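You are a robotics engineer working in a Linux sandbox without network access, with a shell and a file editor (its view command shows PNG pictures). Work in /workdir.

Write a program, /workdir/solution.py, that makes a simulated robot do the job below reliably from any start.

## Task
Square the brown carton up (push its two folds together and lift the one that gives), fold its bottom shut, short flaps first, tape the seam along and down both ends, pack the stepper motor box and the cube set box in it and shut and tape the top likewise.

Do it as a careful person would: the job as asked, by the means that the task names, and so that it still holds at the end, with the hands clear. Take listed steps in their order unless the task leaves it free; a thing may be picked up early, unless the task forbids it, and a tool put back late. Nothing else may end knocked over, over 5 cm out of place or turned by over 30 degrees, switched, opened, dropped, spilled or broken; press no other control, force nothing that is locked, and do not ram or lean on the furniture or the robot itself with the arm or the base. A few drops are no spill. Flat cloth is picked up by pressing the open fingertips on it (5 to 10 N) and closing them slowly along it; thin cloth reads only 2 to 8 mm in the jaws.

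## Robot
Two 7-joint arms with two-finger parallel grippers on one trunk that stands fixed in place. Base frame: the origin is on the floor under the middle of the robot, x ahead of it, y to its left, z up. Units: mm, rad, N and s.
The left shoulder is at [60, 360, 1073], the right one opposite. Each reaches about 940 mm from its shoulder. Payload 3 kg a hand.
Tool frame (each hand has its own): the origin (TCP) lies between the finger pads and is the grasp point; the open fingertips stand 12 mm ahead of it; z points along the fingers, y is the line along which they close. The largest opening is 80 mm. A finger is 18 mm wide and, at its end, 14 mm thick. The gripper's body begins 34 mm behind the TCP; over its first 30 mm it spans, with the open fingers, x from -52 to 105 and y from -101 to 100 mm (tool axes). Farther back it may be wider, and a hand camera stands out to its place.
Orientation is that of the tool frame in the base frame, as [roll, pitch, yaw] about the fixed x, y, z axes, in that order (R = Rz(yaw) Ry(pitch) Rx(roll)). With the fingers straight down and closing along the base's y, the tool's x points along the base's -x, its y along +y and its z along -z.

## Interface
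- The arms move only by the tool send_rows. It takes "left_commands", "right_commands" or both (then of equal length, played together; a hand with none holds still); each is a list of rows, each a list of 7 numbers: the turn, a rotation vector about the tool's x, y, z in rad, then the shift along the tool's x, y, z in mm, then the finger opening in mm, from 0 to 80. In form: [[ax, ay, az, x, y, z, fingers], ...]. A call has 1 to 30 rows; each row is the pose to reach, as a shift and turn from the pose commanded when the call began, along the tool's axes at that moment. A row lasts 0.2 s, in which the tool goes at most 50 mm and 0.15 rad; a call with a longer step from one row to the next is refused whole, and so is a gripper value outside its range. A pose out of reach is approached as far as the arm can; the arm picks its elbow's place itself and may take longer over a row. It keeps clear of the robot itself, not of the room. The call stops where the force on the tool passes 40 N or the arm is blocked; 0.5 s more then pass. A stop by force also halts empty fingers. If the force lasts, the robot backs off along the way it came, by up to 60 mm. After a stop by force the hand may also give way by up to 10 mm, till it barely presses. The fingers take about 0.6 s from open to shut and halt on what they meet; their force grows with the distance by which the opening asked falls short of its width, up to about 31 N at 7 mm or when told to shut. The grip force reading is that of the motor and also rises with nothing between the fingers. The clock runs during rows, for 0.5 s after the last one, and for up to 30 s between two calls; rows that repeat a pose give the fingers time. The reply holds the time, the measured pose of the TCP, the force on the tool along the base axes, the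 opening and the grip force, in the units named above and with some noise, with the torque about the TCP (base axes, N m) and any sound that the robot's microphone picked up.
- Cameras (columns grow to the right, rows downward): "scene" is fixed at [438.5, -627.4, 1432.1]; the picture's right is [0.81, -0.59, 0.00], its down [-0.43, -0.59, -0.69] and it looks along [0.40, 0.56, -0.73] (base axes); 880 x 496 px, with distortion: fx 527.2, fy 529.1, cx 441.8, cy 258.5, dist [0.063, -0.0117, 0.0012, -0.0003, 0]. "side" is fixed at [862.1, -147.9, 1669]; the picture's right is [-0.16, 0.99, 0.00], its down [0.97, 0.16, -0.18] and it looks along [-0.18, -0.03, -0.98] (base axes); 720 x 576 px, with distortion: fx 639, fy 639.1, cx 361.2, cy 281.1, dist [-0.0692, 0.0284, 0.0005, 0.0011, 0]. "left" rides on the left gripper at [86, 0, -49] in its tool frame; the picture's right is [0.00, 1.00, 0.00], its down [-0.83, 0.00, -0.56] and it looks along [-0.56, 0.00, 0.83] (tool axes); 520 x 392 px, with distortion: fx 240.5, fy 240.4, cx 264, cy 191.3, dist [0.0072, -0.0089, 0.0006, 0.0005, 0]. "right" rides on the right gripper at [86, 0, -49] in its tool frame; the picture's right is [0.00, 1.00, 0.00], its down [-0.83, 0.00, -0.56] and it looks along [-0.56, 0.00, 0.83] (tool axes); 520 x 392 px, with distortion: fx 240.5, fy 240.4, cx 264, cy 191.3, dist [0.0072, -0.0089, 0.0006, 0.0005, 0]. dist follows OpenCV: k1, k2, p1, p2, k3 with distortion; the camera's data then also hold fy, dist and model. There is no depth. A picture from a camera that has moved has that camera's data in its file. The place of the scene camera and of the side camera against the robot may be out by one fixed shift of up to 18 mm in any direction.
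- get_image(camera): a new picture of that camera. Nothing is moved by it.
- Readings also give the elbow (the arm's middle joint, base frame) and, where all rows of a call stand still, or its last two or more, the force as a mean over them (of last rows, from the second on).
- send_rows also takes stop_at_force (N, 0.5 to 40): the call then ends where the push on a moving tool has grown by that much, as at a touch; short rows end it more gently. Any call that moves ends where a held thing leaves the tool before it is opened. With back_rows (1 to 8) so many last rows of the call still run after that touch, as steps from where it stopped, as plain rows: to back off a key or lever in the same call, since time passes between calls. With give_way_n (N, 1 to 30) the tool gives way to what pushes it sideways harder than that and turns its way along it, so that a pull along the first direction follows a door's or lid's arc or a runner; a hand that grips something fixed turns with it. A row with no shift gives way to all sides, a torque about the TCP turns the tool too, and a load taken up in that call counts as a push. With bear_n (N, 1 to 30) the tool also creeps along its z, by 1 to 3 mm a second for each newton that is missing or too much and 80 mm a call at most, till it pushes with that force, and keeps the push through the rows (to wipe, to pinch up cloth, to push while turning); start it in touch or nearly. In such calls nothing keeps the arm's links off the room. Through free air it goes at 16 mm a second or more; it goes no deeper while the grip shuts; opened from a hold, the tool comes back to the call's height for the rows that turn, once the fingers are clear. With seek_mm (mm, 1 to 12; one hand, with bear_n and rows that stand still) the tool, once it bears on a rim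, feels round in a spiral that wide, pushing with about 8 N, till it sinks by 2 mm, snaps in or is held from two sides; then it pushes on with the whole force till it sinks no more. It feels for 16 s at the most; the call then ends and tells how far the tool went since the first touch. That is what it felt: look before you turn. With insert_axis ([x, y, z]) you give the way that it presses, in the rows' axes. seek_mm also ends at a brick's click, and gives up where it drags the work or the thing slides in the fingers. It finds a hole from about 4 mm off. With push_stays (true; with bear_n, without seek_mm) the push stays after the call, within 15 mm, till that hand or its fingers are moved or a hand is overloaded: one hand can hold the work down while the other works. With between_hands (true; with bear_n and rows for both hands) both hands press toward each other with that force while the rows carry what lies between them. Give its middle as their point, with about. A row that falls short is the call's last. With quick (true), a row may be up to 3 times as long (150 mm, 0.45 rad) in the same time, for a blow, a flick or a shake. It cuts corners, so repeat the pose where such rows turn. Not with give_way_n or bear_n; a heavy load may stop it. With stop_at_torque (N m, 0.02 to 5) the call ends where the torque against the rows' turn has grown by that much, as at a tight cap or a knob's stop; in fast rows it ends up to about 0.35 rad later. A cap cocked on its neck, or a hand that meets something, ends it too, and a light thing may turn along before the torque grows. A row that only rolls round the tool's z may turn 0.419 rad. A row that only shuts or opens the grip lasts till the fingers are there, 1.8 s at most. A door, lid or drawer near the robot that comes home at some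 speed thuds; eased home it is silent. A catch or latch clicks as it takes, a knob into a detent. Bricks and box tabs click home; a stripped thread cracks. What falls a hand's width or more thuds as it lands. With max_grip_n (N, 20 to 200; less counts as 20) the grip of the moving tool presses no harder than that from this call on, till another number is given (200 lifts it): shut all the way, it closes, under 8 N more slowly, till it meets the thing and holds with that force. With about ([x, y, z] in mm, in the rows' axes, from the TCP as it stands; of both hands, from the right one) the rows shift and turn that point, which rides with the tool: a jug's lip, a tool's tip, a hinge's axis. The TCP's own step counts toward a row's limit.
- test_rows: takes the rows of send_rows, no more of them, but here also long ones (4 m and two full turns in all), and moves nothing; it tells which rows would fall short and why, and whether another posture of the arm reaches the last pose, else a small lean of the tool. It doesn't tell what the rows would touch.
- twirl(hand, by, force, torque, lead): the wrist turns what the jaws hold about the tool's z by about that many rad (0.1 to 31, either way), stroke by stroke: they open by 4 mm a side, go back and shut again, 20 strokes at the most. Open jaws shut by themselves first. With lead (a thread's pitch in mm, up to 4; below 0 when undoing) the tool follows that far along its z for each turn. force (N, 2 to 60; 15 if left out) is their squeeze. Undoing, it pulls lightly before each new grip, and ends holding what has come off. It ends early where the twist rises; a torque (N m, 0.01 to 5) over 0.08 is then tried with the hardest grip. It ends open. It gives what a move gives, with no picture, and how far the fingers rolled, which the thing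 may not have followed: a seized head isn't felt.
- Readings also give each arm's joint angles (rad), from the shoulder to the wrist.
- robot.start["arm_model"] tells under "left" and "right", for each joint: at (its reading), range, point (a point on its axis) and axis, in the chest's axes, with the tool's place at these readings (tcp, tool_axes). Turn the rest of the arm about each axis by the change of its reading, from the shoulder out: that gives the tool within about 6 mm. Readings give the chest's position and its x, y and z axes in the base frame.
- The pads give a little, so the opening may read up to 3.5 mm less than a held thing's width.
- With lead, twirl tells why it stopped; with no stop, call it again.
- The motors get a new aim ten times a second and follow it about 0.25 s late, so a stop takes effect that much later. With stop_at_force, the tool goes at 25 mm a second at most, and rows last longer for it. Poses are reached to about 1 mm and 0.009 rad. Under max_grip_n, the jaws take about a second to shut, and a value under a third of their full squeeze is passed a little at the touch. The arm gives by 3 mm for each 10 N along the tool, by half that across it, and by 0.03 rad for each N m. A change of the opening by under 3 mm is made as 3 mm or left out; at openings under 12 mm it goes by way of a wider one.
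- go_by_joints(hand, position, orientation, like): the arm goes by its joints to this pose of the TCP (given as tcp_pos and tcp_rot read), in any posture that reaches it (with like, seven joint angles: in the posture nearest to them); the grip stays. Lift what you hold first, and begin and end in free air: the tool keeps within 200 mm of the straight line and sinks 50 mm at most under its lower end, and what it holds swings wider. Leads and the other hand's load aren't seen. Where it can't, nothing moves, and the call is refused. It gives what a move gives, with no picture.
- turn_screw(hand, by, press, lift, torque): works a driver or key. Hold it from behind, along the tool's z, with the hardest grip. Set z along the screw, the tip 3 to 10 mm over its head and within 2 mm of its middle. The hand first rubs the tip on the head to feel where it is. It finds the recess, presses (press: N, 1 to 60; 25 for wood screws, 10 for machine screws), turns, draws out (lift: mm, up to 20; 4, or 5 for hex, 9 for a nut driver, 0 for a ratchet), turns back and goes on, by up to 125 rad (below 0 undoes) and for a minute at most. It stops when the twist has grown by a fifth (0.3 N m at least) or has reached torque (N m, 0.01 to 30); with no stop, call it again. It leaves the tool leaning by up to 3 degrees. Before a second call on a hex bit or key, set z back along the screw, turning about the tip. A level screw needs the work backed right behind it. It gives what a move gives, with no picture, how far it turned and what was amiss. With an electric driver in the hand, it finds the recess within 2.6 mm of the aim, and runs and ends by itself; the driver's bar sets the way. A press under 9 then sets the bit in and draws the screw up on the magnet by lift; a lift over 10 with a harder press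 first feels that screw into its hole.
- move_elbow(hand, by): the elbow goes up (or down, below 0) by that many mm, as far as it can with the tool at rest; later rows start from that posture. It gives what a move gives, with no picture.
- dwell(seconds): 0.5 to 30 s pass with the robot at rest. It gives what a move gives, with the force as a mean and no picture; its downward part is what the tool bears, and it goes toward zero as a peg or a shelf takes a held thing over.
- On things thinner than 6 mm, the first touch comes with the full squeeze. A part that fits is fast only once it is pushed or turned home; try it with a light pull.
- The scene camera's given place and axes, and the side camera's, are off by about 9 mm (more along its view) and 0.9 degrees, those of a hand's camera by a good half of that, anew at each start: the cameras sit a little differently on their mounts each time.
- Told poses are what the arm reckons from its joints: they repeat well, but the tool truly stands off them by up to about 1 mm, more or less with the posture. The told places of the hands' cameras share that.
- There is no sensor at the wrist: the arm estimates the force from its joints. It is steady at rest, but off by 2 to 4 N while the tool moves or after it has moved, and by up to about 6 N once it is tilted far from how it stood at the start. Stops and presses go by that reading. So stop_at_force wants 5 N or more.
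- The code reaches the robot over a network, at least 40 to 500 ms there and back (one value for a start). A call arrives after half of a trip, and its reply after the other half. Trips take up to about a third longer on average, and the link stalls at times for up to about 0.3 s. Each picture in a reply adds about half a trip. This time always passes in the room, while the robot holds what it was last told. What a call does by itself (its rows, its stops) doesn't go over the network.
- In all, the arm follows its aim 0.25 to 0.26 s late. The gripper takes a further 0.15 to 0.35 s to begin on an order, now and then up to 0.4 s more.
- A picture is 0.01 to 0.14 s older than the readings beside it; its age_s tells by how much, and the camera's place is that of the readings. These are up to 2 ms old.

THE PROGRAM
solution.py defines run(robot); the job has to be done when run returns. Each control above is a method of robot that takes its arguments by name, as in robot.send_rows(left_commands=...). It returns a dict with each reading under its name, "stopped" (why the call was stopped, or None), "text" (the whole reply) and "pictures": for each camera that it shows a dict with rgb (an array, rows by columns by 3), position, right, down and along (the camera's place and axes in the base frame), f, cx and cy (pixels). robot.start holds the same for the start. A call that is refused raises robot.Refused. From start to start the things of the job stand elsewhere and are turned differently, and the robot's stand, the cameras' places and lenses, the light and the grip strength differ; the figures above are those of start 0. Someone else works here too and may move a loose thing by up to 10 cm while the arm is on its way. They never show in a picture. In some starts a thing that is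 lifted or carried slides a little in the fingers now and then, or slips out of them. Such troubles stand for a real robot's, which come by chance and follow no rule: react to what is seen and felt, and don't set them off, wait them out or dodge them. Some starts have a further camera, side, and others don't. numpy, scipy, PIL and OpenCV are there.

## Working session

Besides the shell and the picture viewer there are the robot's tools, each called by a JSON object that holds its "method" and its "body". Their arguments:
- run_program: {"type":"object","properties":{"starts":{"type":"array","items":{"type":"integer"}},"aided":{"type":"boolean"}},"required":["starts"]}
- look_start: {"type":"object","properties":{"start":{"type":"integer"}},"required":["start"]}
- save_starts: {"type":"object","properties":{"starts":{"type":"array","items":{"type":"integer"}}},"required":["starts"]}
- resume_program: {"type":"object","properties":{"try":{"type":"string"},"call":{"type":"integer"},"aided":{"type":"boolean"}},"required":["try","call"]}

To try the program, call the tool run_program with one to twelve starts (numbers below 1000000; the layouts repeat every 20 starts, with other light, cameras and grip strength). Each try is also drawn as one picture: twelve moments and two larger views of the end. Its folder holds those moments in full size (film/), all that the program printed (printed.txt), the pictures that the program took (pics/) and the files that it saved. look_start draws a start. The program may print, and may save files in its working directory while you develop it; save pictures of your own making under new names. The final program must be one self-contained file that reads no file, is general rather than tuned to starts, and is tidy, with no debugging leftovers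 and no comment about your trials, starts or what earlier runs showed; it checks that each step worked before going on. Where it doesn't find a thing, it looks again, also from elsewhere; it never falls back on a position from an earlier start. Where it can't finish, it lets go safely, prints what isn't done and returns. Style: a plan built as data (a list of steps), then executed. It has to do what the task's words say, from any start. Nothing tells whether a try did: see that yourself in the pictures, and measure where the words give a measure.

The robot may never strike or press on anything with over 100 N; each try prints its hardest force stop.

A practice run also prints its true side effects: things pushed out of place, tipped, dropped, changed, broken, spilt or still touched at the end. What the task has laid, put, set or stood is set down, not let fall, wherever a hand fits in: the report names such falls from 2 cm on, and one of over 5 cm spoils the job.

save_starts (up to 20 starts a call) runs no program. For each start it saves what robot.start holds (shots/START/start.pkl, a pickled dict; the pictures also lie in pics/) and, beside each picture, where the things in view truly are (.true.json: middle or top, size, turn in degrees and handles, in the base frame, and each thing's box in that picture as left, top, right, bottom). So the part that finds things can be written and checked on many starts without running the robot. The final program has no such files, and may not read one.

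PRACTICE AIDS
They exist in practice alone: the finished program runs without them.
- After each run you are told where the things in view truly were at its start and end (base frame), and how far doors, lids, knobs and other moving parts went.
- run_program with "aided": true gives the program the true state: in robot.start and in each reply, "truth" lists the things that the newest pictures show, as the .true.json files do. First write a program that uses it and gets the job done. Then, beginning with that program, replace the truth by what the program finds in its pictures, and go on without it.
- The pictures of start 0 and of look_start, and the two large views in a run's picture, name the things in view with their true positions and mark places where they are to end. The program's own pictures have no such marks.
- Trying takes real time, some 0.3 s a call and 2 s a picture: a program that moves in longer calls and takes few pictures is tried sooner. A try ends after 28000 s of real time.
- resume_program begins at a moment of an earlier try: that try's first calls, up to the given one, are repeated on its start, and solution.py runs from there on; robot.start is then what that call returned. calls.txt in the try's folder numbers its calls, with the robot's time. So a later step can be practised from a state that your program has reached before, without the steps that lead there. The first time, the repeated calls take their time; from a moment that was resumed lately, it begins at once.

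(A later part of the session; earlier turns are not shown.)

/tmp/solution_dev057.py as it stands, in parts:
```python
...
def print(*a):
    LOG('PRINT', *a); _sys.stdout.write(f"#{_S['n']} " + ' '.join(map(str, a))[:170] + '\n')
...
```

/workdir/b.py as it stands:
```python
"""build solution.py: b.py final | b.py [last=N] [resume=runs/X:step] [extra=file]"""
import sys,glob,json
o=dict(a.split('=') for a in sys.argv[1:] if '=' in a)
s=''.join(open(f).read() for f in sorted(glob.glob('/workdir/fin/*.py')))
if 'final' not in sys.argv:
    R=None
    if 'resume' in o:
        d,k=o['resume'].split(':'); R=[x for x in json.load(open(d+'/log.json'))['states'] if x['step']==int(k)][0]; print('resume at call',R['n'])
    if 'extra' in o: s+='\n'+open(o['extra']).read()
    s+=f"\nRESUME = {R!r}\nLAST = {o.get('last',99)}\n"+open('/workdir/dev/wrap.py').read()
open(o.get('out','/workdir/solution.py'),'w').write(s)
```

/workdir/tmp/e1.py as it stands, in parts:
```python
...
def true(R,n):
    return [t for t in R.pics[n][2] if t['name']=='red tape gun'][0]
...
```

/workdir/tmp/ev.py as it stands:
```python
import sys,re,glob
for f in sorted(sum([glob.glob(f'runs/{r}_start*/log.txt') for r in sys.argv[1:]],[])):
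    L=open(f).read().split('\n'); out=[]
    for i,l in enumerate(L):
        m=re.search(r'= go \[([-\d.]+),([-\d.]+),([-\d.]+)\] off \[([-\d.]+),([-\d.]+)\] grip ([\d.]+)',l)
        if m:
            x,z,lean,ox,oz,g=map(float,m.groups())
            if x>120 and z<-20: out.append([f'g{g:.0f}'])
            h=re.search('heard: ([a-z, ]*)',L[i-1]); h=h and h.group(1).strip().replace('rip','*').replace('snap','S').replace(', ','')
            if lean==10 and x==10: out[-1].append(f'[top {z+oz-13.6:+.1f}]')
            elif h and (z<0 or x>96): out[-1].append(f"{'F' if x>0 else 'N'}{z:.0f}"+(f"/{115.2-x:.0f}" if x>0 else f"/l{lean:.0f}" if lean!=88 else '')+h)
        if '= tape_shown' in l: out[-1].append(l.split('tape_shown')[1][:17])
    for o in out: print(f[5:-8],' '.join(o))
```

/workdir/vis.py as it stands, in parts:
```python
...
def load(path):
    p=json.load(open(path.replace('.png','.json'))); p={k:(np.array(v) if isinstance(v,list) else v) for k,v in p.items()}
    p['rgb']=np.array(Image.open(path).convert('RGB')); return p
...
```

{"method": "run_program", "body": {"starts": [56,65,70,40,69,50], "aided": true}}

```text
start 56: the program ran to its end; ended at 1061 s after 494 calls; force stops 0; side effects: none; picture: runs/065_start56/film.png
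truly, at the start (base frame, mm): brown carton middle [710.0, -251.0, 742.0], turned -114.0 degrees; stepper motor box middle [708.0, 118.0, 765.0], turned 153.0 degrees; brown carton inside top [674.0, -235.0, 813.0], turned -114.0 degrees; cube set box middle [814.0, -73.0, 755.0], turned 6.0 degrees; brown carton right bottom flap middle [570.0, -374.0, 744.0], turned to -0.0 degrees (shut 90.0, open 0.0); brown carton back bottom flap middle [578.0, -345.0, 751.0], turned to 0.0 degrees (shut 90.0, open 0.0); brown carton right wall middle [640.0, -406.0, 744.0], turned to 2.0 degrees (shut 90.0, open 0.0); brown carton back wall middle [652.0, -378.0, 751.0], turned to 178.0 degrees (shut 90.0, open 0.0); brown carton right top flap middle [710.0, -438.0, 744.0], turned to -0.0 degrees (shut 90.0, open 0.0); brown carton back top flap middle [727.0, -412.0, 751.0], turned to 0.0 degrees (shut 90.0, open 0.0); brown carton front bottom flap middle [636.0, -217.0, 742.0], turned to 0.0 degrees (shut 90.0, open 0.0); brown carton left bottom flap middle [652.0, -192.0, 748.0], turned to 0.0 degrees (shut 90.0, open 0.0); brown carton left wall middle [723.0, -224.0, 748.0], turned to 2.0 degrees (shut 90.0, open 0.0); brown carton front top flap middle [784.0, -285.0, 742.0], turned to 0.0 degrees (shut 90.0, open 0.0); brown carton left top flap middle [793.0, -256.0, 748.0], turned to 0.0 degrees (shut 90.0, open 0.0); red tape gun middle [805.0, -674.0, 769.0], turned 10.0 degrees
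truly, at the end (base frame, mm): brown carton middle [698.0, 1.0, 787.0], turned -11.0 degrees; stepper motor box middle [644.0, -66.0, 772.0], turned 169.0 degrees; brown carton inside top [685.0, -69.0, 748.0], turned -11.0 degrees; cube set box middle [728.0, -85.0, 762.0], turned -10.0 degrees; brown carton back top flap middle [683.0, -106.0, 833.0], turned to 90.1 degrees (shut 90.0, open 0.0); brown carton back wall middle [676.0, -141.0, 787.0], turned to 92.1 degrees (shut 90.0, open 0.0); brown carton left top flap middle [622.0, -57.0, 829.0], turned to 90.0 degrees (shut 90.0, open 0.0); brown carton left wall middle [587.0, -51.0, 787.0], turned to 87.9 degrees (shut 90.0, open 0.0)
truly, parts that move: brown carton right bottom flap turns from 90 (shut) to 0 (open) degrees: -0 at the start, -0 to 157.5 on the way, 89.7 at the end; brown carton back bottom flap turns from 90 (shut) to 0 (open) degrees: 0 at the start, -52.3 to 90.5 on the way, 90 at the end; brown carton right wall turns from 90 (shut) to 0 (open) degrees: 2 at the start, 2 to 135 on the way, 87.9 at the end; brown carton back wall turns from 90 (shut) to 0 (open) degrees: 178 at the start, 45 to 178 on the way, 92.1 at the end; brown carton right top flap turns from 90 (shut) to 0 (open) degrees: -0 at the start, -0 to 118.7 on the way, 90 at the end; brown carton back top flap turns from 90 (shut) to 0 (open) degrees: 0 at the start, -72.5 to 91.3 on the way, 90.1 at the end; brown carton front bottom flap turns from 90 (shut) to 0 (open) degrees: 0 at the start, -51.2 to 90.4 on the way, 90 at the end; brown carton left bottom flap turns from 90 (shut) to 0 (open) degrees: 0 at the start, 0 to 153.2 on the way, 89.7 at the end
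#494 The carton is packed, shut and taped.

start 65: the program ran to its end; ended at 1126 s after 570 calls; force stops 0; side effects: none; picture: runs/065_start65/film.png
truly, at the start (base frame, mm): brown carton middle [723.0, -179.0, 742.0], turned -98.0 degrees; stepper motor box middle [770.0, -10.0, 765.0], turned 113.0 degrees; brown carton inside top [683.0, -174.0, 813.0], turned -98.0 degrees; cube set box middle [680.0, 98.0, 755.0], turned 0.0 degrees; brown carton back bottom flap middle [623.0, -307.0, 751.0], turned to 0.0 degrees (shut 90.0, open 0.0); brown carton back wall middle [704.0, -318.0, 751.0], turned to 178.0 degrees (shut 90.0, open 0.0); brown carton back top flap middle [785.0, -329.0, 751.0], turned to 0.0 degrees (shut 90.0, open 0.0); brown carton front bottom flap middle [642.0, -169.0, 742.0], turned to 0.0 degrees (shut 90.0, open 0.0); brown carton left bottom flap middle [650.0, -139.0, 748.0], turned to 0.0 degrees (shut 90.0, open 0.0); brown carton left wall middle [727.0, -150.0, 748.0], turned to 2.0 degrees (shut 90.0, open 0.0); brown carton front top flap middle [803.0, -190.0, 742.0], turned to 0.0 degrees (shut 90.0, open 0.0); brown carton left top flap middle [803.0, -160.0, 748.0], turned to 0.0 degrees (shut 90.0, open 0.0)
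truly, at the end (base frame, mm): brown carton middle [697.0, 1.0, 787.0], turned -10.0 degrees; stepper motor box middle [647.0, -68.0, 772.0], turned 169.0 degrees; brown carton inside top [684.0, -69.0, 748.0], turned -10.0 degrees; cube set box middle [722.0, -85.0, 762.0], turned -11.0 degrees; brown carton back top flap middle [682.0, -106.0, 833.0], turned to 89.9 degrees (shut 90.0, open 0.0); brown carton back wall middle [676.0, -141.0, 787.0], turned to 92.2 degrees (shut 90.0, open 0.0); brown carton left top flap middle [622.0, -57.0, 829.0], turned to 89.9 degrees (shut 90.0, open 0.0); brown carton left wall middle [586.0, -52.0, 787.0], turned to 87.8 degrees (shut 90.0, open 0.0); brown carton right top flap middle [751.0, -83.0, 829.0], turned to 89.9 degrees (shut 90.0, open 0.0)
truly, parts that move: brown carton back bottom flap turns from 90 (shut) to 0 (open) degrees: 0 at the start, -50.6 to 90.5 on the way, 90 at the end; brown carton back wall turns from 90 (shut) to 0 (open) degrees: 178 at the start, 45 to 178 on the way, 92.2 at the end; brown carton back top flap turns from 90 (shut) to 0 (open) degrees: 0 at the start, -72.2 to 91.4 on the way, 89.9 at the end; brown carton front bottom flap turns from 90 (shut) to 0 (open) degrees: 0 at the start, -51.6 to 90.5 on the way, 90 at the end; brown carton left bottom flap turns from 90 (shut) to 0 (open) degrees: 0 at the start, 0 to 155.4 on the way, 89.7 at the end; brown carton left wall turns from 90 (shut) to 0 (open) degrees: 2 at the start, 2 to 135 on the way, 87.8 at the end; brown carton front top flap turns from 90 (shut) to 0 (open) degrees: 0 at the start, -61.3 to 90.3 on the way, 90.3 at the end; brown carton left top flap turns from 90 (shut) to 0 (open) degrees: 0 at the start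, 0 to 113.3 on the way, 89.9 at the end
#42 Trouble (move the boxes out of the way): stopped in row 7 (left hand): the held thing left the tool.
#354 Trouble (pack the stepper motor box): stopped in row 11 (left hand): the held thing left the tool.
#376 Trouble (pack the stepper motor box): stopped in row 12 (left hand): the held thing left the tool.
#570 The carton is packed, shut and taped.

start 70: the program ran to its end; ended at 1147 s after 562 calls; force stops 0; side effects: none; picture: runs/065_start70/film.png
truly, at the start (base frame, mm): brown carton middle [744.0, -113.0, 742.0], turned -119.0 degrees; stepper motor box middle [759.0, 201.0, 765.0], turned 37.0 degrees; brown carton inside top [710.0, -93.0, 813.0], turned -119.0 degrees; cube set box middle [782.0, 96.0, 755.0], turned 37.0 degrees; brown carton back bottom flap middle [605.0, -195.0, 751.0], turned to 0.0 degrees (shut 90.0, open 0.0); brown carton right bottom flap middle [594.0, -223.0, 744.0], turned to -0.0 degrees (shut 90.0, open 0.0); brown carton back wall middle [676.0, -235.0, 751.0], turned to 178.0 degrees (shut 90.0, open 0.0); brown carton right wall middle [661.0, -261.0, 744.0], turned to 2.0 degrees (shut 90.0, open 0.0); brown carton front bottom flap middle [673.0, -73.0, 742.0], turned to 0.0 degrees (shut 90.0, open 0.0); brown carton left bottom flap middle [692.0, -49.0, 748.0], turned to 0.0 degrees (shut 90.0, open 0.0); brown carton back top flap middle [747.0, -274.0, 751.0], turned to 0.0 degrees (shut 90.0, open 0.0); brown carton right top flap middle [729.0, -299.0, 744.0], turned to -0.0 degrees (shut 90.0, open 0.0); brown carton left wall middle [759.0, -86.0, 748.0], turned to 2.0 degrees (shut 90.0, open 0.0); brown carton front top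 flap middle [815.0, -152.0, 742.0], turned to 0.0 degrees (shut 90.0, open 0.0); brown carton left top flap middle [827.0, -124.0, 748.0], turned to 0.0 degrees (shut 90.0, open 0.0)
truly, at the end (base frame, mm): brown carton middle [697.0, 1.0, 787.0], turned -10.0 degrees; stepper motor box middle [649.0, -67.0, 772.0], turned 169.0 degrees; brown carton inside top [685.0, -70.0, 748.0], turned -10.0 degrees; cube set box middle [724.0, -85.0, 762.0], turned -10.0 degrees; brown carton back top flap middle [681.0, -106.0, 833.0], turned to 90.1 degrees (shut 90.0, open 0.0); brown carton back wall middle [675.0, -141.0, 787.0], turned to 91.1 degrees (shut 90.0, open 0.0); brown carton left top flap middle [621.0, -58.0, 829.0], turned to 90.0 degrees (shut 90.0, open 0.0); brown carton left wall middle [586.0, -53.0, 787.0], turned to 88.9 degrees (shut 90.0, open 0.0)
truly, parts that move: brown carton back bottom flap turns from 90 (shut) to 0 (open) degrees: 0 at the start, -53.6 to 90.6 on the way, 90 at the end; brown carton right bottom flap turns from 90 (shut) to 0 (open) degrees: -0 at the start, -0 to 157.7 on the way, 89.7 at the end; brown carton back wall turns from 90 (shut) to 0 (open) degrees: 178 at the start, 45 to 178 on the way, 91.1 at the end; brown carton right wall turns from 90 (shut) to 0 (open) degrees: 2 at the start, 2 to 135 on the way, 88.9 at the end; brown carton front bottom flap turns from 90 (shut) to 0 (open) degrees: 0 at the start, -53.3 to 90.6 on the way, 90 at the end; brown carton left bottom flap turns from 90 (shut) to 0 (open) degrees: 0 at the start, 0 to 153.8 on the way, 89.7 at the end; brown carton back top flap turns from 90 (shut) to 0 (open) degrees: 0 at the start, -73.7 to 91.8 on the way, 90.1 at the end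; brown carton right top flap turns from 90 (shut) to 0 (open) degrees: -0 at the start, -0 to 119.5 on the way, 90 at the end
#436 Trouble (tape the top): stopped in row 30 (right hand): the held thing left the tool.
#562 The carton is packed, shut and taped.

start 40: the program ran to its end; ended at 1058 s after 526 calls; force stops 0; side effects: none; picture: runs/065_start40/film.png
truly, at the start (base frame, mm): brown carton middle [774.0, -180.0, 742.0], turned -122.0 degrees; stepper motor box middle [830.0, -15.0, 765.0], turned 98.0 degrees; brown carton inside top [740.0, -159.0, 813.0], turned -122.0 degrees; cube set box middle [712.0, 57.0, 755.0], turned 45.0 degrees; brown carton right bottom flap middle [618.0, -284.0, 744.0], turned to -0.0 degrees (shut 90.0, open 0.0); brown carton back bottom flap middle [631.0, -256.0, 751.0], turned to 0.0 degrees (shut 90.0, open 0.0); brown carton right wall middle [684.0, -325.0, 744.0], turned to 2.0 degrees (shut 90.0, open 0.0); brown carton back wall middle [700.0, -299.0, 751.0], turned to 178.0 degrees (shut 90.0, open 0.0); brown carton right top flap middle [749.0, -365.0, 744.0], turned to -0.0 degrees (shut 90.0, open 0.0); brown carton back top flap middle [769.0, -342.0, 751.0], turned to 0.0 degrees (shut 90.0, open 0.0); brown carton left bottom flap middle [724.0, -114.0, 748.0], turned to 0.0 degrees (shut 90.0, open 0.0); brown carton front bottom flap middle [705.0, -137.0, 742.0], turned to 0.0 degrees (shut 90.0, open 0.0); brown carton left wall middle [790.0, -155.0, 748.0], turned to 2.0 degrees (shut 90.0, open 0.0); brown carton front top flap middle [843.0, -223.0, 742.0], turned to 0.0 degrees (shut 90.0, open 0.0); brown carton left top flap middle [855.0, -196.0, 748.0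], turned to 0.0 degrees (shut 90.0, open 0.0)
truly, at the end (base frame, mm): brown carton middle [691.0, 12.0, 787.0], turned -13.0 degrees; stepper motor box middle [641.0, -51.0, 772.0], turned -13.0 degrees; brown carton inside top [675.0, -58.0, 748.0], turned -13.0 degrees; cube set box middle [721.0, -72.0, 762.0], turned -13.0 degrees; brown carton back top flap middle [674.0, -94.0, 833.0], turned to 90.1 degrees (shut 90.0, open 0.0); brown carton back wall middle [666.0, -129.0, 787.0], turned to 92.7 degrees (shut 90.0, open 0.0); brown carton left top flap middle [614.0, -42.0, 829.0], turned to 90.0 degrees (shut 90.0, open 0.0); brown carton left wall middle [579.0, -36.0, 787.0], turned to 87.3 degrees (shut 90.0, open 0.0)
truly, parts that move: brown carton right bottom flap turns from 90 (shut) to 0 (open) degrees: -0 at the start, -0 to 157.1 on the way, 89.7 at the end; brown carton back bottom flap turns from 90 (shut) to 0 (open) degrees: 0 at the start, -50.6 to 90.5 on the way, 90 at the end; brown carton right wall turns from 90 (shut) to 0 (open) degrees: 2 at the start, 2 to 135 on the way, 87.3 at the end; brown carton back wall turns from 90 (shut) to 0 (open) degrees: 178 at the start, 45 to 178 on the way, 92.7 at the end; brown carton right top flap turns from 90 (shut) to 0 (open) degrees: -0 at the start, -0 to 126.2 on the way, 90 at the end; brown carton back top flap turns from 90 (shut) to 0 (open) degrees: 0 at the start, -65.2 to 91.3 on the way, 90.1 at the end; brown carton left bottom flap turns from 90 (shut) to 0 (open) degrees: 0 at the start, 0 to 158.2 on the way, 89.7 at the end; brown carton front bottom flap turns from 90 (shut) to 0 (open) degrees: 0 at the start, -56 to 90.5 on the way, 90 at the end
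#38 Trouble (move the boxes out of the way): the cube set box is not where it was.
#526 The carton is packed, shut and taped.

start 69: the program ran to its end; ended at 1130 s after 494 calls; force stops 0; side effects: none; picture: runs/065_start69/film.png
truly, at the start (base frame, mm): brown carton middle [685.0, -207.0, 742.0], turned -76.0 degrees; stepper motor box middle [628.0, -1.0, 765.0], turned 151.0 degrees; brown carton inside top [646.0, -216.0, 813.0], turned -76.0 degrees; cube set box middle [816.0, 277.0, 755.0], turned -24.0 degrees; brown carton back bottom flap middle [639.0, -362.0, 751.0], turned to 0.0 degrees (shut 90.0, open 0.0); brown carton front bottom flap middle [606.0, -226.0, 742.0], turned to 0.0 degrees (shut 90.0, open 0.0); brown carton left bottom flap middle [602.0, -196.0, 748.0], turned to 0.0 degrees (shut 90.0, open 0.0); brown carton back wall middle [718.0, -343.0, 751.0], turned to 178.0 degrees (shut 90.0, open 0.0); brown carton left wall middle [677.0, -177.0, 748.0], turned to 2.0 degrees (shut 90.0, open 0.0); brown carton back top flap middle [797.0, -323.0, 751.0], turned to 0.0 degrees (shut 90.0, open 0.0); brown carton front top flap middle [764.0, -187.0, 742.0], turned to 0.0 degrees (shut 90.0, open 0.0); brown carton left top flap middle [753.0, -159.0, 748.0], turned to 0.0 degrees (shut 90.0, open 0.0); red tape gun middle [809.0, -494.0, 769.0], turned 12.0 degrees
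truly, at the end (base frame, mm): brown carton middle [696.0, 1.0, 787.0], turned -10.0 degrees; stepper motor box middle [650.0, -67.0, 772.0], turned -10.0 degrees; brown carton inside top [683.0, -69.0, 748.0], turned -10.0 degrees; cube set box middle [728.0, -82.0, 762.0], turned -11.0 degrees; brown carton back top flap middle [683.0, -106.0, 833.0], turned to 90.1 degrees (shut 90.0, open 0.0); brown carton back wall middle [677.0, -141.0, 787.0], turned to 92.7 degrees (shut 90.0, open 0.0); brown carton left top flap middle [621.0, -57.0, 829.0], turned to 90.0 degrees (shut 90.0, open 0.0); brown carton left wall middle [586.0, -52.0, 787.0], turned to 87.3 degrees (shut 90.0, open 0.0); brown carton right top flap middle [751.0, -83.0, 829.0], turned to 90.0 degrees (shut 90.0, open 0.0)
truly, parts that move: brown carton back bottom flap turns from 90 (shut) to 0 (open) degrees: 0 at the start, -51.4 to 90.5 on the way, 90 at the end; brown carton front bottom flap turns from 90 (shut) to 0 (open) degrees: 0 at the start, -52.9 to 90.4 on the way, 90 at the end; brown carton left bottom flap turns from 90 (shut) to 0 (open) degrees: 0 at the start, 0 to 153.7 on the way, 89.7 at the end; brown carton back wall turns from 90 (shut) to 0 (open) degrees: 178 at the start, 45 to 178 on the way, 92.7 at the end; brown carton left wall turns from 90 (shut) to 0 (open) degrees: 2 at the start, 2 to 135 on the way, 87.3 at the end; brown carton back top flap turns from 90 (shut) to 0 (open) degrees: 0 at the start, -69.1 to 91.3 on the way, 90.1 at the end; brown carton front top flap turns from 90 (shut) to 0 (open) degrees: 0 at the start, -65.1 to 90.3 on the way, 90.3 at the end; brown carton left top flap turns from 90 (shut) to 0 (open) degrees: 0 at the start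, 0 to 113.7 on the way, 90 at the end
#494 The carton is packed, shut and taped.

start 50: the program ran to its end; ended at 1007 s after 500 calls; force stops 0; side effects: none; picture: runs/065_start50/film.png
truly, at the start (base frame, mm): brown carton middle [744.0, -113.0, 742.0], turned -119.0 degrees; stepper motor box middle [759.0, 201.0, 765.0], turned 37.0 degrees; brown carton inside top [710.0, -93.0, 813.0], turned -119.0 degrees; cube set box middle [782.0, 96.0, 755.0], turned 37.0 degrees; brown carton right bottom flap middle [594.0, -223.0, 744.0], turned to -0.0 degrees (shut 90.0, open 0.0); brown carton back bottom flap middle [605.0, -195.0, 751.0], turned to 0.0 degrees (shut 90.0, open 0.0); brown carton right wall middle [661.0, -261.0, 744.0], turned to 2.0 degrees (shut 90.0, open 0.0); brown carton back wall middle [676.0, -235.0, 751.0], turned to 178.0 degrees (shut 90.0, open 0.0); brown carton right top flap middle [729.0, -299.0, 744.0], turned to -0.0 degrees (shut 90.0, open 0.0); brown carton back top flap middle [747.0, -274.0, 751.0], turned to 0.0 degrees (shut 90.0, open 0.0); brown carton front bottom flap middle [673.0, -73.0, 742.0], turned to 0.0 degrees (shut 90.0, open 0.0); brown carton left bottom flap middle [692.0, -49.0, 748.0], turned to 0.0 degrees (shut 90.0, open 0.0); brown carton left wall middle [759.0, -86.0, 748.0], turned to 2.0 degrees (shut 90.0, open 0.0); brown carton front top flap middle [815.0, -152.0, 742.0], turned to 0.0 degrees (shut 90.0, open 0.0); brown carton left top flap middle [827.0, -124.0, 748.0], turned to 0.0 degrees (shut 90.0, open 0.0)
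truly, at the end (base frame, mm): brown carton middle [696.0, 1.0, 787.0], turned -10.0 degrees; stepper motor box middle [649.0, -70.0, 772.0], turned -11.0 degrees; brown carton inside top [683.0, -69.0, 748.0], turned -10.0 degrees; cube set box middle [724.0, -88.0, 762.0], turned -11.0 degrees; brown carton back top flap middle [683.0, -106.0, 833.0], turned to 90.1 degrees (shut 90.0, open 0.0); brown carton back wall middle [676.0, -141.0, 787.0], turned to 92.7 degrees (shut 90.0, open 0.0); brown carton left top flap middle [621.0, -57.0, 829.0], turned to 90.0 degrees (shut 90.0, open 0.0); brown carton left wall middle [586.0, -52.0, 787.0], turned to 87.3 degrees (shut 90.0, open 0.0); brown carton right top flap middle [751.0, -83.0, 829.0], turned to 90.0 degrees (shut 90.0, open 0.0)
truly, parts that move: brown carton right bottom flap turns from 90 (shut) to 0 (open) degrees: -0 at the start, -0 to 157.9 on the way, 89.7 at the end; brown carton back bottom flap turns from 90 (shut) to 0 (open) degrees: 0 at the start, -52 to 90.5 on the way, 90 at the end; brown carton right wall turns from 90 (shut) to 0 (open) degrees: 2 at the start, 2 to 135 on the way, 87.3 at the end; brown carton back wall turns from 90 (shut) to 0 (open) degrees: 178 at the start, 45 to 178 on the way, 92.7 at the end; brown carton right top flap turns from 90 (shut) to 0 (open) degrees: -0 at the start, -0 to 120 on the way, 90 at the end; brown carton back top flap turns from 90 (shut) to 0 (open) degrees: 0 at the start, -74.5 to 91.2 on the way, 90.1 at the end; brown carton front bottom flap turns from 90 (shut) to 0 (open) degrees: 0 at the start, -52.5 to 90.4 on the way, 90 at the end; brown carton left bottom flap turns from 90 (shut) to 0 (open) degrees: 0 at the start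, 0 to 154.6 on the way, 89.7 at the end
#500 The carton is packed, shut and taped.
```

```bash
cd /workdir; python tmp/ev.py 065 2>&1 | cut -c1-220; mkdir -p fin_v8; cp fin/*.py fin_v8/
```

```text
065_start40 g41 F-42/8* F-28/8* F-3/9* [top -1.5] N-6* N-22* N-40* N-38/l35S  (1.00 1.00 1.00)
065_start40 g40 F-42/8* F-28/9* F-3/9* F22/18* [top -3.3] N-6* N-22* N-40* N-38/l55* N-38/l35S  (1.00 1.00 1.00)
065_start50 g24 F-42/4* F-28/18* F-3/18* [top +2.6] N-6* N-22* N-40* N-38/l35S  (1.00 1.00 1.00)
065_start50 g24 F-42/7* F-28/18* F-3/18* [top +2.1] N-6* N-22* N-40* N-38/l35S  (1.00 1.00 1.00)
065_start56 g43 F-42/8* F-28/8* F-3/8* F22/18* [top -1.9] N-6* N-22* N-40* N-38/l35S  (1.00 1.00 1.00)
065_start56 g43 F-42/7* F-28/7* F-3/7* [top -2.0] N-6* N-22* N-40* N-38/l35S  (1.00 1.00 1.00)
065_start65 g22 F-42/13* F-28/18* [top +1.2] N-6* N-22* N-40* N-38/l35S  (1.00 1.00 1.00)
065_start65 g22 F-42/11* F-3/19* [top +1.8] N-6* N-22* N-40* N-38/l35S  (1.00 1.00 1.00)
065_start69 g36 F-42/8* F-28/8* F-3/9* [top -0.3] N-6* N-22* N-40* N-38/l35S  (1.00 1.00 1.00)
065_start69 g36 F-42/8* F-28/8* F-3/9* [top -0.5] N-6* N-22* N-40* N-38/l35S  (1.00 1.00 1.00)
065_start70 g22 F-42/8* F-28/18* F-3/18* [top +2.8] N-6* N-22* N-40* N-38/l35S  (1.00 1.00 1.00)
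065_start70 g22 F-42/11* F-42/16S* F-42/18S*S* F-28/18S* F-3/18* [top +2.9] N-6* N-22* N-40* N-38/l35S  (1.00 1.00 1.00)
```

```bash
cd /workdir; ls runs | grep -E "start(2|62|22|42)$"; cat runs/052_start62/printed.txt; ls shots/2/pics; python - <<'EOF'
import json,glob
for f in sorted(glob.glob('/workdir/shots/2/pics/*.true.json'))[:4]:
    d=json.load(open(f)); 
    print(f, json.dumps(d)[:900])
EOF
```

```text
034_start2
045_start2
052_start62
Trouble (find the things): the tape gun lies out of reach.
Trouble (find the things): the tape gun lies out of reach.
Trouble (find the things): the tape gun lies out of reach.
Trouble (find the things): the tape gun lies out of reach.
Not done: find the things; move the boxes out of the way; slide the flat carton into reach; square the carton; stand it bottom up; spread the long bottom flaps; fold the short bottom flaps; fold the long bottom flaps; ready the gun for the bottom; tape the bottom; leave the gun in its place; check the bottom tape; turn the carton over; spread the long top flaps; pack the stepper motor box; pack the cube set box; fold the short top flaps; fold the long top flaps; ready the gun for the top; tape the top; leave the gun in its place again; check the top tape.
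000_left.json
000_left.png
000_left.true.json
000_right.json
000_right.png
000_right.true.json
000_scene.json
000_scene.png
000_scene.true.json
000_side.json
000_side.png
000_side.true.json
/workdir/shots/2/pics/000_left.true.json {"time_s": 0.0, "things": [{"name": "brown carton", "centre": [746.0, -30.0, 742.0], "size": [200.0, 91.0, 4.0], "yaw": 93.0, "tilt": 0, "foot_top_z": [740.0, 743.0]}, {"name": "stepper motor box", "centre": [495.0, 16.0, 765.0], "size": [70.0, 50.0, 50.0], "yaw": 171.0, "tilt": 0, "foot_top_z": [740.0, 790.0], "box": [-8, 67, 90, 150]}, {"name": "brown carton inside", "top": [786.0, -28.0, 813.0], "size": [188.0, 128.0], "yaw": 93.0}, {"name": "cube set box", "centre": [430.0, 235.0, 755.0], "size": [80.0, 55.0, 30.0], "yaw": -102.0, "tilt": 0, "foot_top_z": [740.0, 770.0], "box": [197, -10, 290, 79]}, {"name": "brown carton right top flap", "centre": [661.0, 136.0, 744.0], "handles": [[634.0, 135.0, 744.0]], "moves": "turns", "axis": [-0.05, 1.0, 0.03], "pivot": [696.0, 138.0, 744.0], "now": -0.0, "shut_open": [90.0, 0.0], "box": [137, 193, 232, 227]}, {"name": "brown carton back top f
/workdir/shots/2/pics/000_right.true.json {"time_s": 0.0, "things": [{"name": "brown carton", "centre": [746.0, -30.0, 742.0], "size": [200.0, 91.0, 4.0], "yaw": 93.0, "tilt": 0, "foot_top_z": [740.0, 743.0], "box": [331, 159, 422, 204]}, {"name": "stepper motor box", "centre": [495.0, 16.0, 765.0], "size": [70.0, 50.0, 50.0], "yaw": 171.0, "tilt": 0, "foot_top_z": [740.0, 790.0], "box": [444, -13, 535, 57]}, {"name": "brown carton inside", "top": [786.0, -28.0, 813.0], "size": [188.0, 128.0], "yaw": 93.0}, {"name": "cube set box", "centre": [430.0, 235.0, 755.0], "size": [80.0, 55.0, 30.0], "yaw": -102.0, "tilt": 0, "foot_top_z": [740.0, 770.0]}, {"name": "brown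 carton right top flap", "centre": [661.0, 136.0, 744.0], "handles": [[634.0, 135.0, 744.0]], "moves": "turns", "axis": [-0.05, 1.0, 0.03], "pivot": [696.0, 138.0, 744.0], "now": -0.0, "shut_open": [90.0, 0.0]}, {"name": "brown carton back top flap", "centre": [658.0, 10
/workdir/shots/2/pics/000_scene.true.json {"time_s": 0.0, "things": [{"name": "brown carton", "centre": [746.0, -30.0, 742.0], "size": [200.0, 91.0, 4.0], "yaw": 93.0, "tilt": 0, "foot_top_z": [740.0, 743.0], "box": [472, 292, 582, 341]}, {"name": "stepper motor box", "centre": [495.0, 16.0, 765.0], "size": [70.0, 50.0, 50.0], "yaw": 171.0, "tilt": 0, "foot_top_z": [740.0, 790.0], "box": [388, 387, 452, 470]}, {"name": "brown carton inside", "top": [786.0, -28.0, 813.0], "size": [188.0, 128.0], "yaw": 93.0}, {"name": "cube set box", "centre": [430.0, 235.0, 755.0], "size": [80.0, 55.0, 30.0], "yaw": -102.0, "tilt": 0, "foot_top_z": [740.0, 770.0], "box": [194, 389, 279, 465]}, {"name": "brown carton right top flap", "centre": [661.0, 136.0, 744.0], "handles": [[634.0, 135.0, 744.0]], "moves": "turns", "axis": [-0.05, 1.0, 0.03], "pivot": [696.0, 138.0, 744.0], "now": -0.0, "shut_open": [90.0, 0.0], "box": [363, 330, 420, 345]}, 
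/workdir/shots/2/pics/000_side.true.json {"time_s": 0.0, "things": [{"name": "brown carton", "centre": [746.0, -30.0, 742.0], "size": [200.0, 91.0, 4.0], "yaw": 93.0, "tilt": 0, "foot_top_z": [740.0, 743.0]}, {"name": "stepper motor box", "centre": [495.0, 16.0, 765.0], "size": [70.0, 50.0, 50.0], "yaw": 171.0, "tilt": 0, "foot_top_z": [740.0, 790.0], "box": [255, 291, 301, 328]}, {"name": "brown carton inside", "top": [786.0, -28.0, 813.0], "size": [188.0, 128.0], "yaw": 93.0}, {"name": "cube set box", "centre": [430.0, 235.0, 755.0], "size": [80.0, 55.0, 30.0], "yaw": -102.0, "tilt": 0, "foot_top_z": [740.0, 770.0], "box": [221, 171, 261, 221]}, {"name": "brown carton right top flap", "centre": [661.0, 136.0, 744.0], "handles": [[634.0, 135.0, 744.0]], "moves": "turns", "axis": [-0.05, 1.0, 0.03], "pivot": [696.0, 138.0, 744.0], "now": -0.0, "shut_open": [90.0, 0.0]}, {"name": "brown carton back top flap", "centre": [658.0, 1
```

View /workdir/runs/052_start62/film.png

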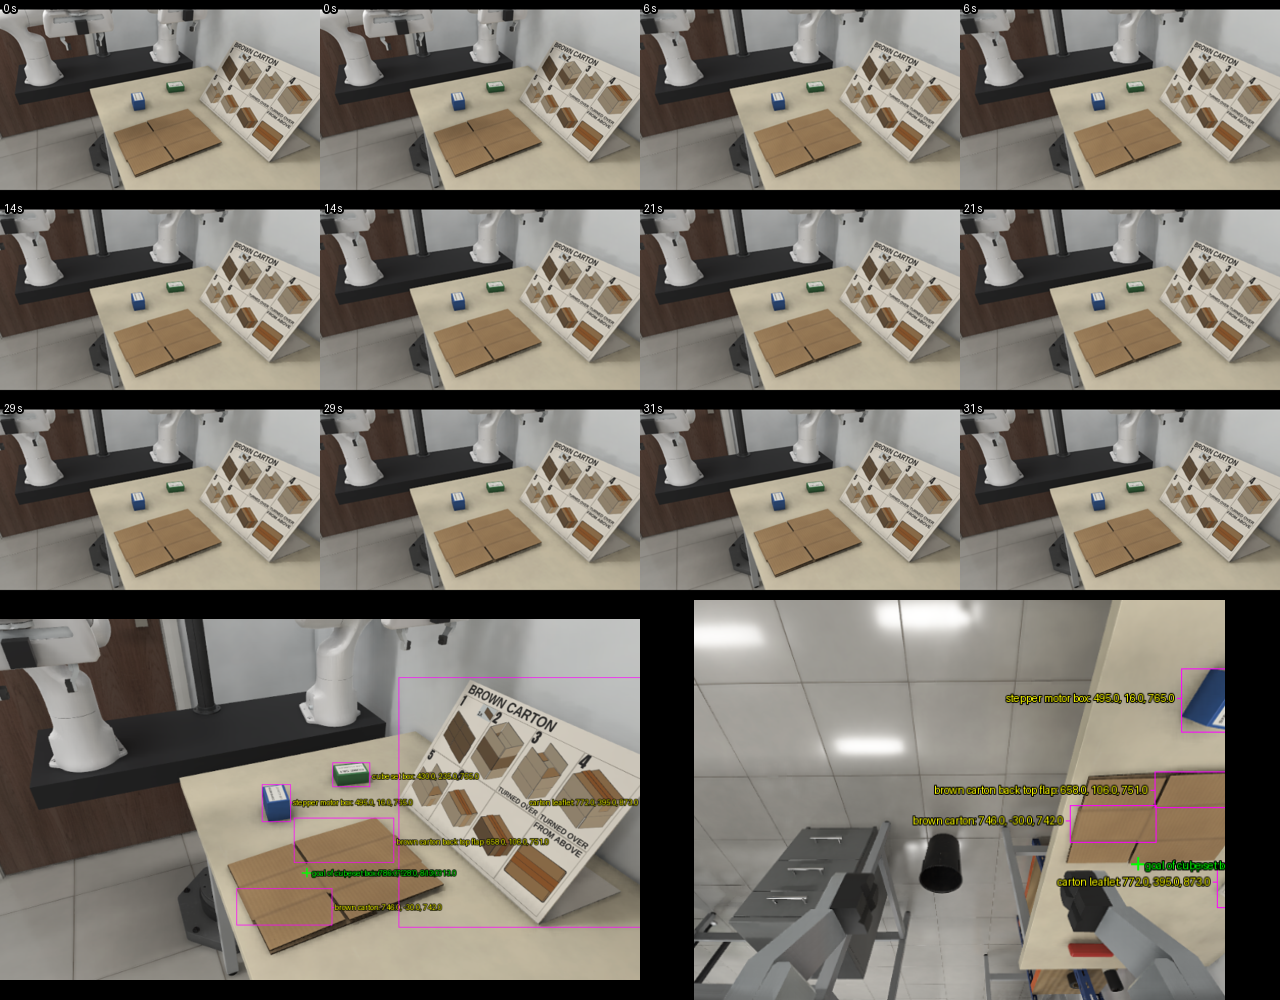

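```bash
cd /workdir; python b.py final; cp solution.py solution_066.py; grep -c "" solution.py; grep -n "truth\|open(\|RESUME\|pickle" solution.py | head
```

```text
1815
```

{"method": "run_program", "body": {"starts": [73,74,75,76,77,78,79,80,81,82,83,84]}}

```text
start 73: the program ran to its end; ended at 1180 s after 604 calls; force stops 0; side effects: none; picture: runs/066_start73/film.png
truly, at the start (base frame, mm): brown carton middle [782.0, -232.0, 742.0], turned -112.0 degrees; stepper motor box middle [784.0, 151.0, 765.0], turned 9.0 degrees; brown carton inside top [745.0, -217.0, 813.0], turned -112.0 degrees; cube set box middle [754.0, 25.0, 755.0], turned -82.0 degrees; brown carton back bottom flap middle [654.0, -331.0, 751.0], turned to 0.0 degrees (shut 90.0, open 0.0); brown carton back wall middle [730.0, -362.0, 751.0], turned to 178.0 degrees (shut 90.0, open 0.0); brown carton front bottom flap middle [706.0, -201.0, 742.0], turned to 0.0 degrees (shut 90.0, open 0.0); brown carton back top flap middle [805.0, -392.0, 751.0], turned to 0.0 degrees (shut 90.0, open 0.0); brown carton left bottom flap middle [721.0, -175.0, 748.0], turned to 0.0 degrees (shut 90.0, open 0.0); brown carton left wall middle [793.0, -204.0, 748.0], turned to 2.0 degrees (shut 90.0, open 0.0)
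truly, at the end (base frame, mm): brown carton middle [696.0, 1.0, 787.0], turned -10.0 degrees; stepper motor box middle [648.0, -68.0, 772.0], turned 170.0 degrees; brown carton inside top [683.0, -69.0, 748.0], turned -10.0 degrees; cube set box middle [723.0, -85.0, 762.0], turned 169.0 degrees; brown carton back top flap middle [684.0, -106.0, 833.0], turned to 90.1 degrees (shut 90.0, open 0.0); brown carton back wall middle [677.0, -141.0, 787.0], turned to 92.7 degrees (shut 90.0, open 0.0); brown carton left top flap middle [622.0, -57.0, 829.0], turned to 90.0 degrees (shut 90.0, open 0.0); brown carton left wall middle [586.0, -52.0, 787.0], turned to 87.3 degrees (shut 90.0, open 0.0); brown carton right top flap middle [752.0, -83.0, 829.0], turned to 90.0 degrees (shut 90.0, open 0.0)
truly, parts that move: brown carton back bottom flap turns from 90 (shut) to 0 (open) degrees: 0 at the start, -51.4 to 90.5 on the way, 90 at the end; brown carton back wall turns from 90 (shut) to 0 (open) degrees: 178 at the start, 45 to 178 on the way, 92.7 at the end; brown carton front bottom flap turns from 90 (shut) to 0 (open) degrees: 0 at the start, -53.2 to 90.4 on the way, 90 at the end; brown carton back top flap turns from 90 (shut) to 0 (open) degrees: 0 at the start, -70.9 to 91.2 on the way, 90.1 at the end; brown carton left bottom flap turns from 90 (shut) to 0 (open) degrees: 0 at the start, 0 to 154.7 on the way, 89.7 at the end; brown carton left wall turns from 90 (shut) to 0 (open) degrees: 2 at the start, 2 to 135 on the way, 87.3 at the end; brown carton right bottom flap turns from 90 (shut) to 0 (open) degrees: -0 at the start, -0 to 157.4 on the way, 89.7 at the end; brown carton front top flap turns from 90 (shut) to 0 (open) degrees: 0 at the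 start, -59.6 to 90.3 on the way, 90.3 at the end
Trouble (tape the bottom): stopped in row 30 (right hand): the held thing left the tool.
Trouble (tape the top): stopped in row 9 (right hand): the held thing left the tool.
The carton is packed, shut and taped.

start 74: the program ran to its end; ended at 1147 s after 554 calls; force stops 0; side effects: none; picture: runs/066_start74/film.png
truly, at the start (base frame, mm): brown carton middle [755.0, -320.0, 742.0], turned -83.0 degrees; stepper motor box middle [873.0, -94.0, 765.0], turned -151.0 degrees; brown carton inside top [715.0, -325.0, 813.0], turned -83.0 degrees; cube set box middle [748.0, -68.0, 755.0], turned 29.0 degrees; brown carton back bottom flap middle [691.0, -469.0, 751.0], turned to 0.0 degrees (shut 90.0, open 0.0); brown carton right bottom flap middle [699.0, -499.0, 744.0], turned to -0.0 degrees (shut 90.0, open 0.0); brown carton front bottom flap middle [674.0, -331.0, 742.0], turned to 0.0 degrees (shut 90.0, open 0.0); brown carton left bottom flap middle [674.0, -300.0, 748.0], turned to 0.0 degrees (shut 90.0, open 0.0); brown carton back wall middle [772.0, -459.0, 751.0], turned to 178.0 degrees (shut 90.0, open 0.0); brown carton right wall middle [776.0, -489.0, 744.0], turned to 2.0 degrees (shut 90.0, open 0.0); brown carton left wall middle [751.0, -291.0, 748.0], turned to 2.0 degrees (shut 90.0, open 0.0)
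truly, at the end (base frame, mm): brown carton middle [698.0, 1.0, 787.0], turned -10.0 degrees; stepper motor box middle [647.0, -69.0, 772.0], turned 169.0 degrees; brown carton inside top [685.0, -70.0, 748.0], turned -10.0 degrees; cube set box middle [725.0, -88.0, 762.0], turned -15.0 degrees; brown carton back top flap middle [683.0, -106.0, 833.0], turned to 90.1 degrees (shut 90.0, open 0.0); brown carton back wall middle [677.0, -141.0, 787.0], turned to 91.9 degrees (shut 90.0, open 0.0); brown carton left top flap middle [622.0, -58.0, 829.0], turned to 90.0 degrees (shut 90.0, open 0.0); brown carton left wall middle [587.0, -52.0, 787.0], turned to 88.1 degrees (shut 90.0, open 0.0)
truly, parts that move: brown carton back bottom flap turns from 90 (shut) to 0 (open) degrees: 0 at the start, -52.5 to 90.6 on the way, 90 at the end; brown carton right bottom flap turns from 90 (shut) to 0 (open) degrees: -0 at the start, -0 to 157.7 on the way, 89.7 at the end; brown carton front bottom flap turns from 90 (shut) to 0 (open) degrees: 0 at the start, -54.1 to 90.5 on the way, 90 at the end; brown carton left bottom flap turns from 90 (shut) to 0 (open) degrees: 0 at the start, 0 to 154.5 on the way, 89.7 at the end; brown carton back wall turns from 90 (shut) to 0 (open) degrees: 178 at the start, 45 to 178 on the way, 91.9 at the end; brown carton right wall turns from 90 (shut) to 0 (open) degrees: 2 at the start, 2 to 135 on the way, 88.1 at the end; brown carton left wall turns from 90 (shut) to 0 (open) degrees: 2 at the start, 2 to 135 on the way, 88.1 at the end; brown carton back top flap turns from 90 (shut) to 0 (open) degrees: 0 at the start, -73.1 to 91.4 on the way, 90.1 at the end
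Trouble (move the boxes out of the way): the cube set box is not where it was.
The carton is packed, shut and taped.

start 75: the program ran to its end; ended at 1161 s after 529 calls; force stops 0; side effects: none; picture: runs/066_start75/film.png
truly, at the start (base frame, mm): brown carton middle [693.0, -51.0, 742.0], turned -97.0 degrees; stepper motor box middle [727.0, 267.0, 765.0], turned -92.0 degrees; brown carton inside top [653.0, -46.0, 813.0], turned -97.0 degrees; cube set box middle [880.0, 78.0, 755.0], turned 52.0 degrees; brown carton back bottom flap middle [595.0, -180.0, 751.0], turned to 0.0 degrees (shut 90.0, open 0.0); brown carton right bottom flap middle [595.0, -210.0, 744.0], turned to -0.0 degrees (shut 90.0, open 0.0); brown carton back wall middle [675.0, -190.0, 751.0], turned to 178.0 degrees (shut 90.0, open 0.0); brown carton right wall middle [672.0, -220.0, 744.0], turned to 2.0 degrees (shut 90.0, open 0.0); brown carton back top flap middle [756.0, -200.0, 751.0], turned to 0.0 degrees (shut 90.0, open 0.0); brown carton right top flap middle [749.0, -229.0, 744.0], turned to -0.0 degrees (shut 90.0, open 0.0); brown carton front bottom flap middle [612.0, -41.0, 742.0], turned to 0.0 degrees (shut 90.0, open 0.0); brown carton left bottom flap middle [619.0, -12.0, 748.0], turned to 0.0 degrees (shut 90.0, open 0.0); brown carton left wall middle [696.0, -21.0, 748.0], turned to 2.0 degrees (shut 90.0, open 0.0); brown carton front top flap middle [773.0, -61.0, 742.0], turned to 0.0 degrees (shut 90.0, open 0.0); brown carton left top flap middle [773.0, -31.0, 748.0], turned to 0.0 degrees (shut 90.0, open 0.0)
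truly, at the end (base frame, mm): brown carton middle [696.0, 2.0, 787.0], turned -10.0 degrees; stepper motor box middle [646.0, -67.0, 772.0], turned -11.0 degrees; brown carton inside top [683.0, -69.0, 748.0], turned -10.0 degrees; cube set box middle [725.0, -79.0, 762.0], turned -10.0 degrees; brown carton back top flap middle [683.0, -105.0, 833.0], turned to 90.1 degrees (shut 90.0, open 0.0); brown carton back wall middle [676.0, -140.0, 787.0], turned to 92.6 degrees (shut 90.0, open 0.0); brown carton left top flap middle [622.0, -56.0, 829.0], turned to 90.0 degrees (shut 90.0, open 0.0); brown carton left wall middle [586.0, -51.0, 787.0], turned to 87.4 degrees (shut 90.0, open 0.0)
truly, parts that move: brown carton back bottom flap turns from 90 (shut) to 0 (open) degrees: 0 at the start, -51.9 to 90.5 on the way, 90 at the end; brown carton right bottom flap turns from 90 (shut) to 0 (open) degrees: -0 at the start, -0 to 157.7 on the way, 89.7 at the end; brown carton back wall turns from 90 (shut) to 0 (open) degrees: 178 at the start, 45 to 178 on the way, 92.6 at the end; brown carton right wall turns from 90 (shut) to 0 (open) degrees: 2 at the start, 2 to 135 on the way, 87.4 at the end; brown carton back top flap turns from 90 (shut) to 0 (open) degrees: 0 at the start, -70 to 91.2 on the way, 90.1 at the end; brown carton right top flap turns from 90 (shut) to 0 (open) degrees: -0 at the start, -0 to 119.7 on the way, 90 at the end; brown carton front bottom flap turns from 90 (shut) to 0 (open) degrees: 0 at the start, -51.4 to 90.5 on the way, 90 at the end; brown carton left bottom flap turns from 90 (shut) to 0 (open) degrees: 0 at the start, 0 to 155.8 on the way, 89.7 at the end
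Trouble (pack the cube set box): the grip on the cube set box is bad.
The carton is packed, shut and taped.

start 76: the program ran to its end; ended at 981 s after 483 calls; force stops 0; side effects: none; picture: runs/066_start76/film.png
truly, at the start (base frame, mm): brown carton middle [711.0, -251.0, 742.0], turned -114.0 degrees; stepper motor box middle [708.0, 118.0, 765.0], turned 153.0 degrees; brown carton inside top [675.0, -234.0, 813.0], turned -114.0 degrees; cube set box middle [814.0, -72.0, 755.0], turned 6.0 degrees; brown carton back bottom flap middle [579.0, -344.0, 751.0], turned to 0.0 degrees (shut 90.0, open 0.0); brown carton right bottom flap middle [570.0, -373.0, 744.0], turned to -0.0 degrees (shut 90.0, open 0.0); brown carton back wall middle [653.0, -378.0, 751.0], turned to 178.0 degrees (shut 90.0, open 0.0); brown carton front bottom flap middle [637.0, -217.0, 742.0], turned to 0.0 degrees (shut 90.0, open 0.0); brown carton left bottom flap middle [653.0, -191.0, 748.0], turned to 0.0 degrees (shut 90.0, open 0.0); brown carton back top flap middle [727.0, -412.0, 751.0], turned to 0.0 degrees (shut 90.0, open 0.0); brown carton left wall middle [723.0, -223.0, 748.0], turned to 2.0 degrees (shut 90.0, open 0.0); brown carton front top flap middle [785.0, -284.0, 742.0], turned to 0.0 degrees (shut 90.0, open 0.0)
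truly, at the end (base frame, mm): brown carton middle [696.0, 1.0, 787.0], turned -10.0 degrees; stepper motor box middle [647.0, -66.0, 772.0], turned 169.0 degrees; brown carton inside top [683.0, -69.0, 748.0], turned -10.0 degrees; cube set box middle [727.0, -84.0, 762.0], turned -11.0 degrees; brown carton back top flap middle [683.0, -106.0, 833.0], turned to 89.9 degrees (shut 90.0, open 0.0); brown carton back wall middle [677.0, -141.0, 787.0], turned to 92.7 degrees (shut 90.0, open 0.0); brown carton left top flap middle [622.0, -56.0, 829.0], turned to 89.8 degrees (shut 90.0, open 0.0); brown carton left wall middle [586.0, -52.0, 787.0], turned to 87.3 degrees (shut 90.0, open 0.0); brown carton right top flap middle [751.0, -83.0, 829.0], turned to 89.8 degrees (shut 90.0, open 0.0)
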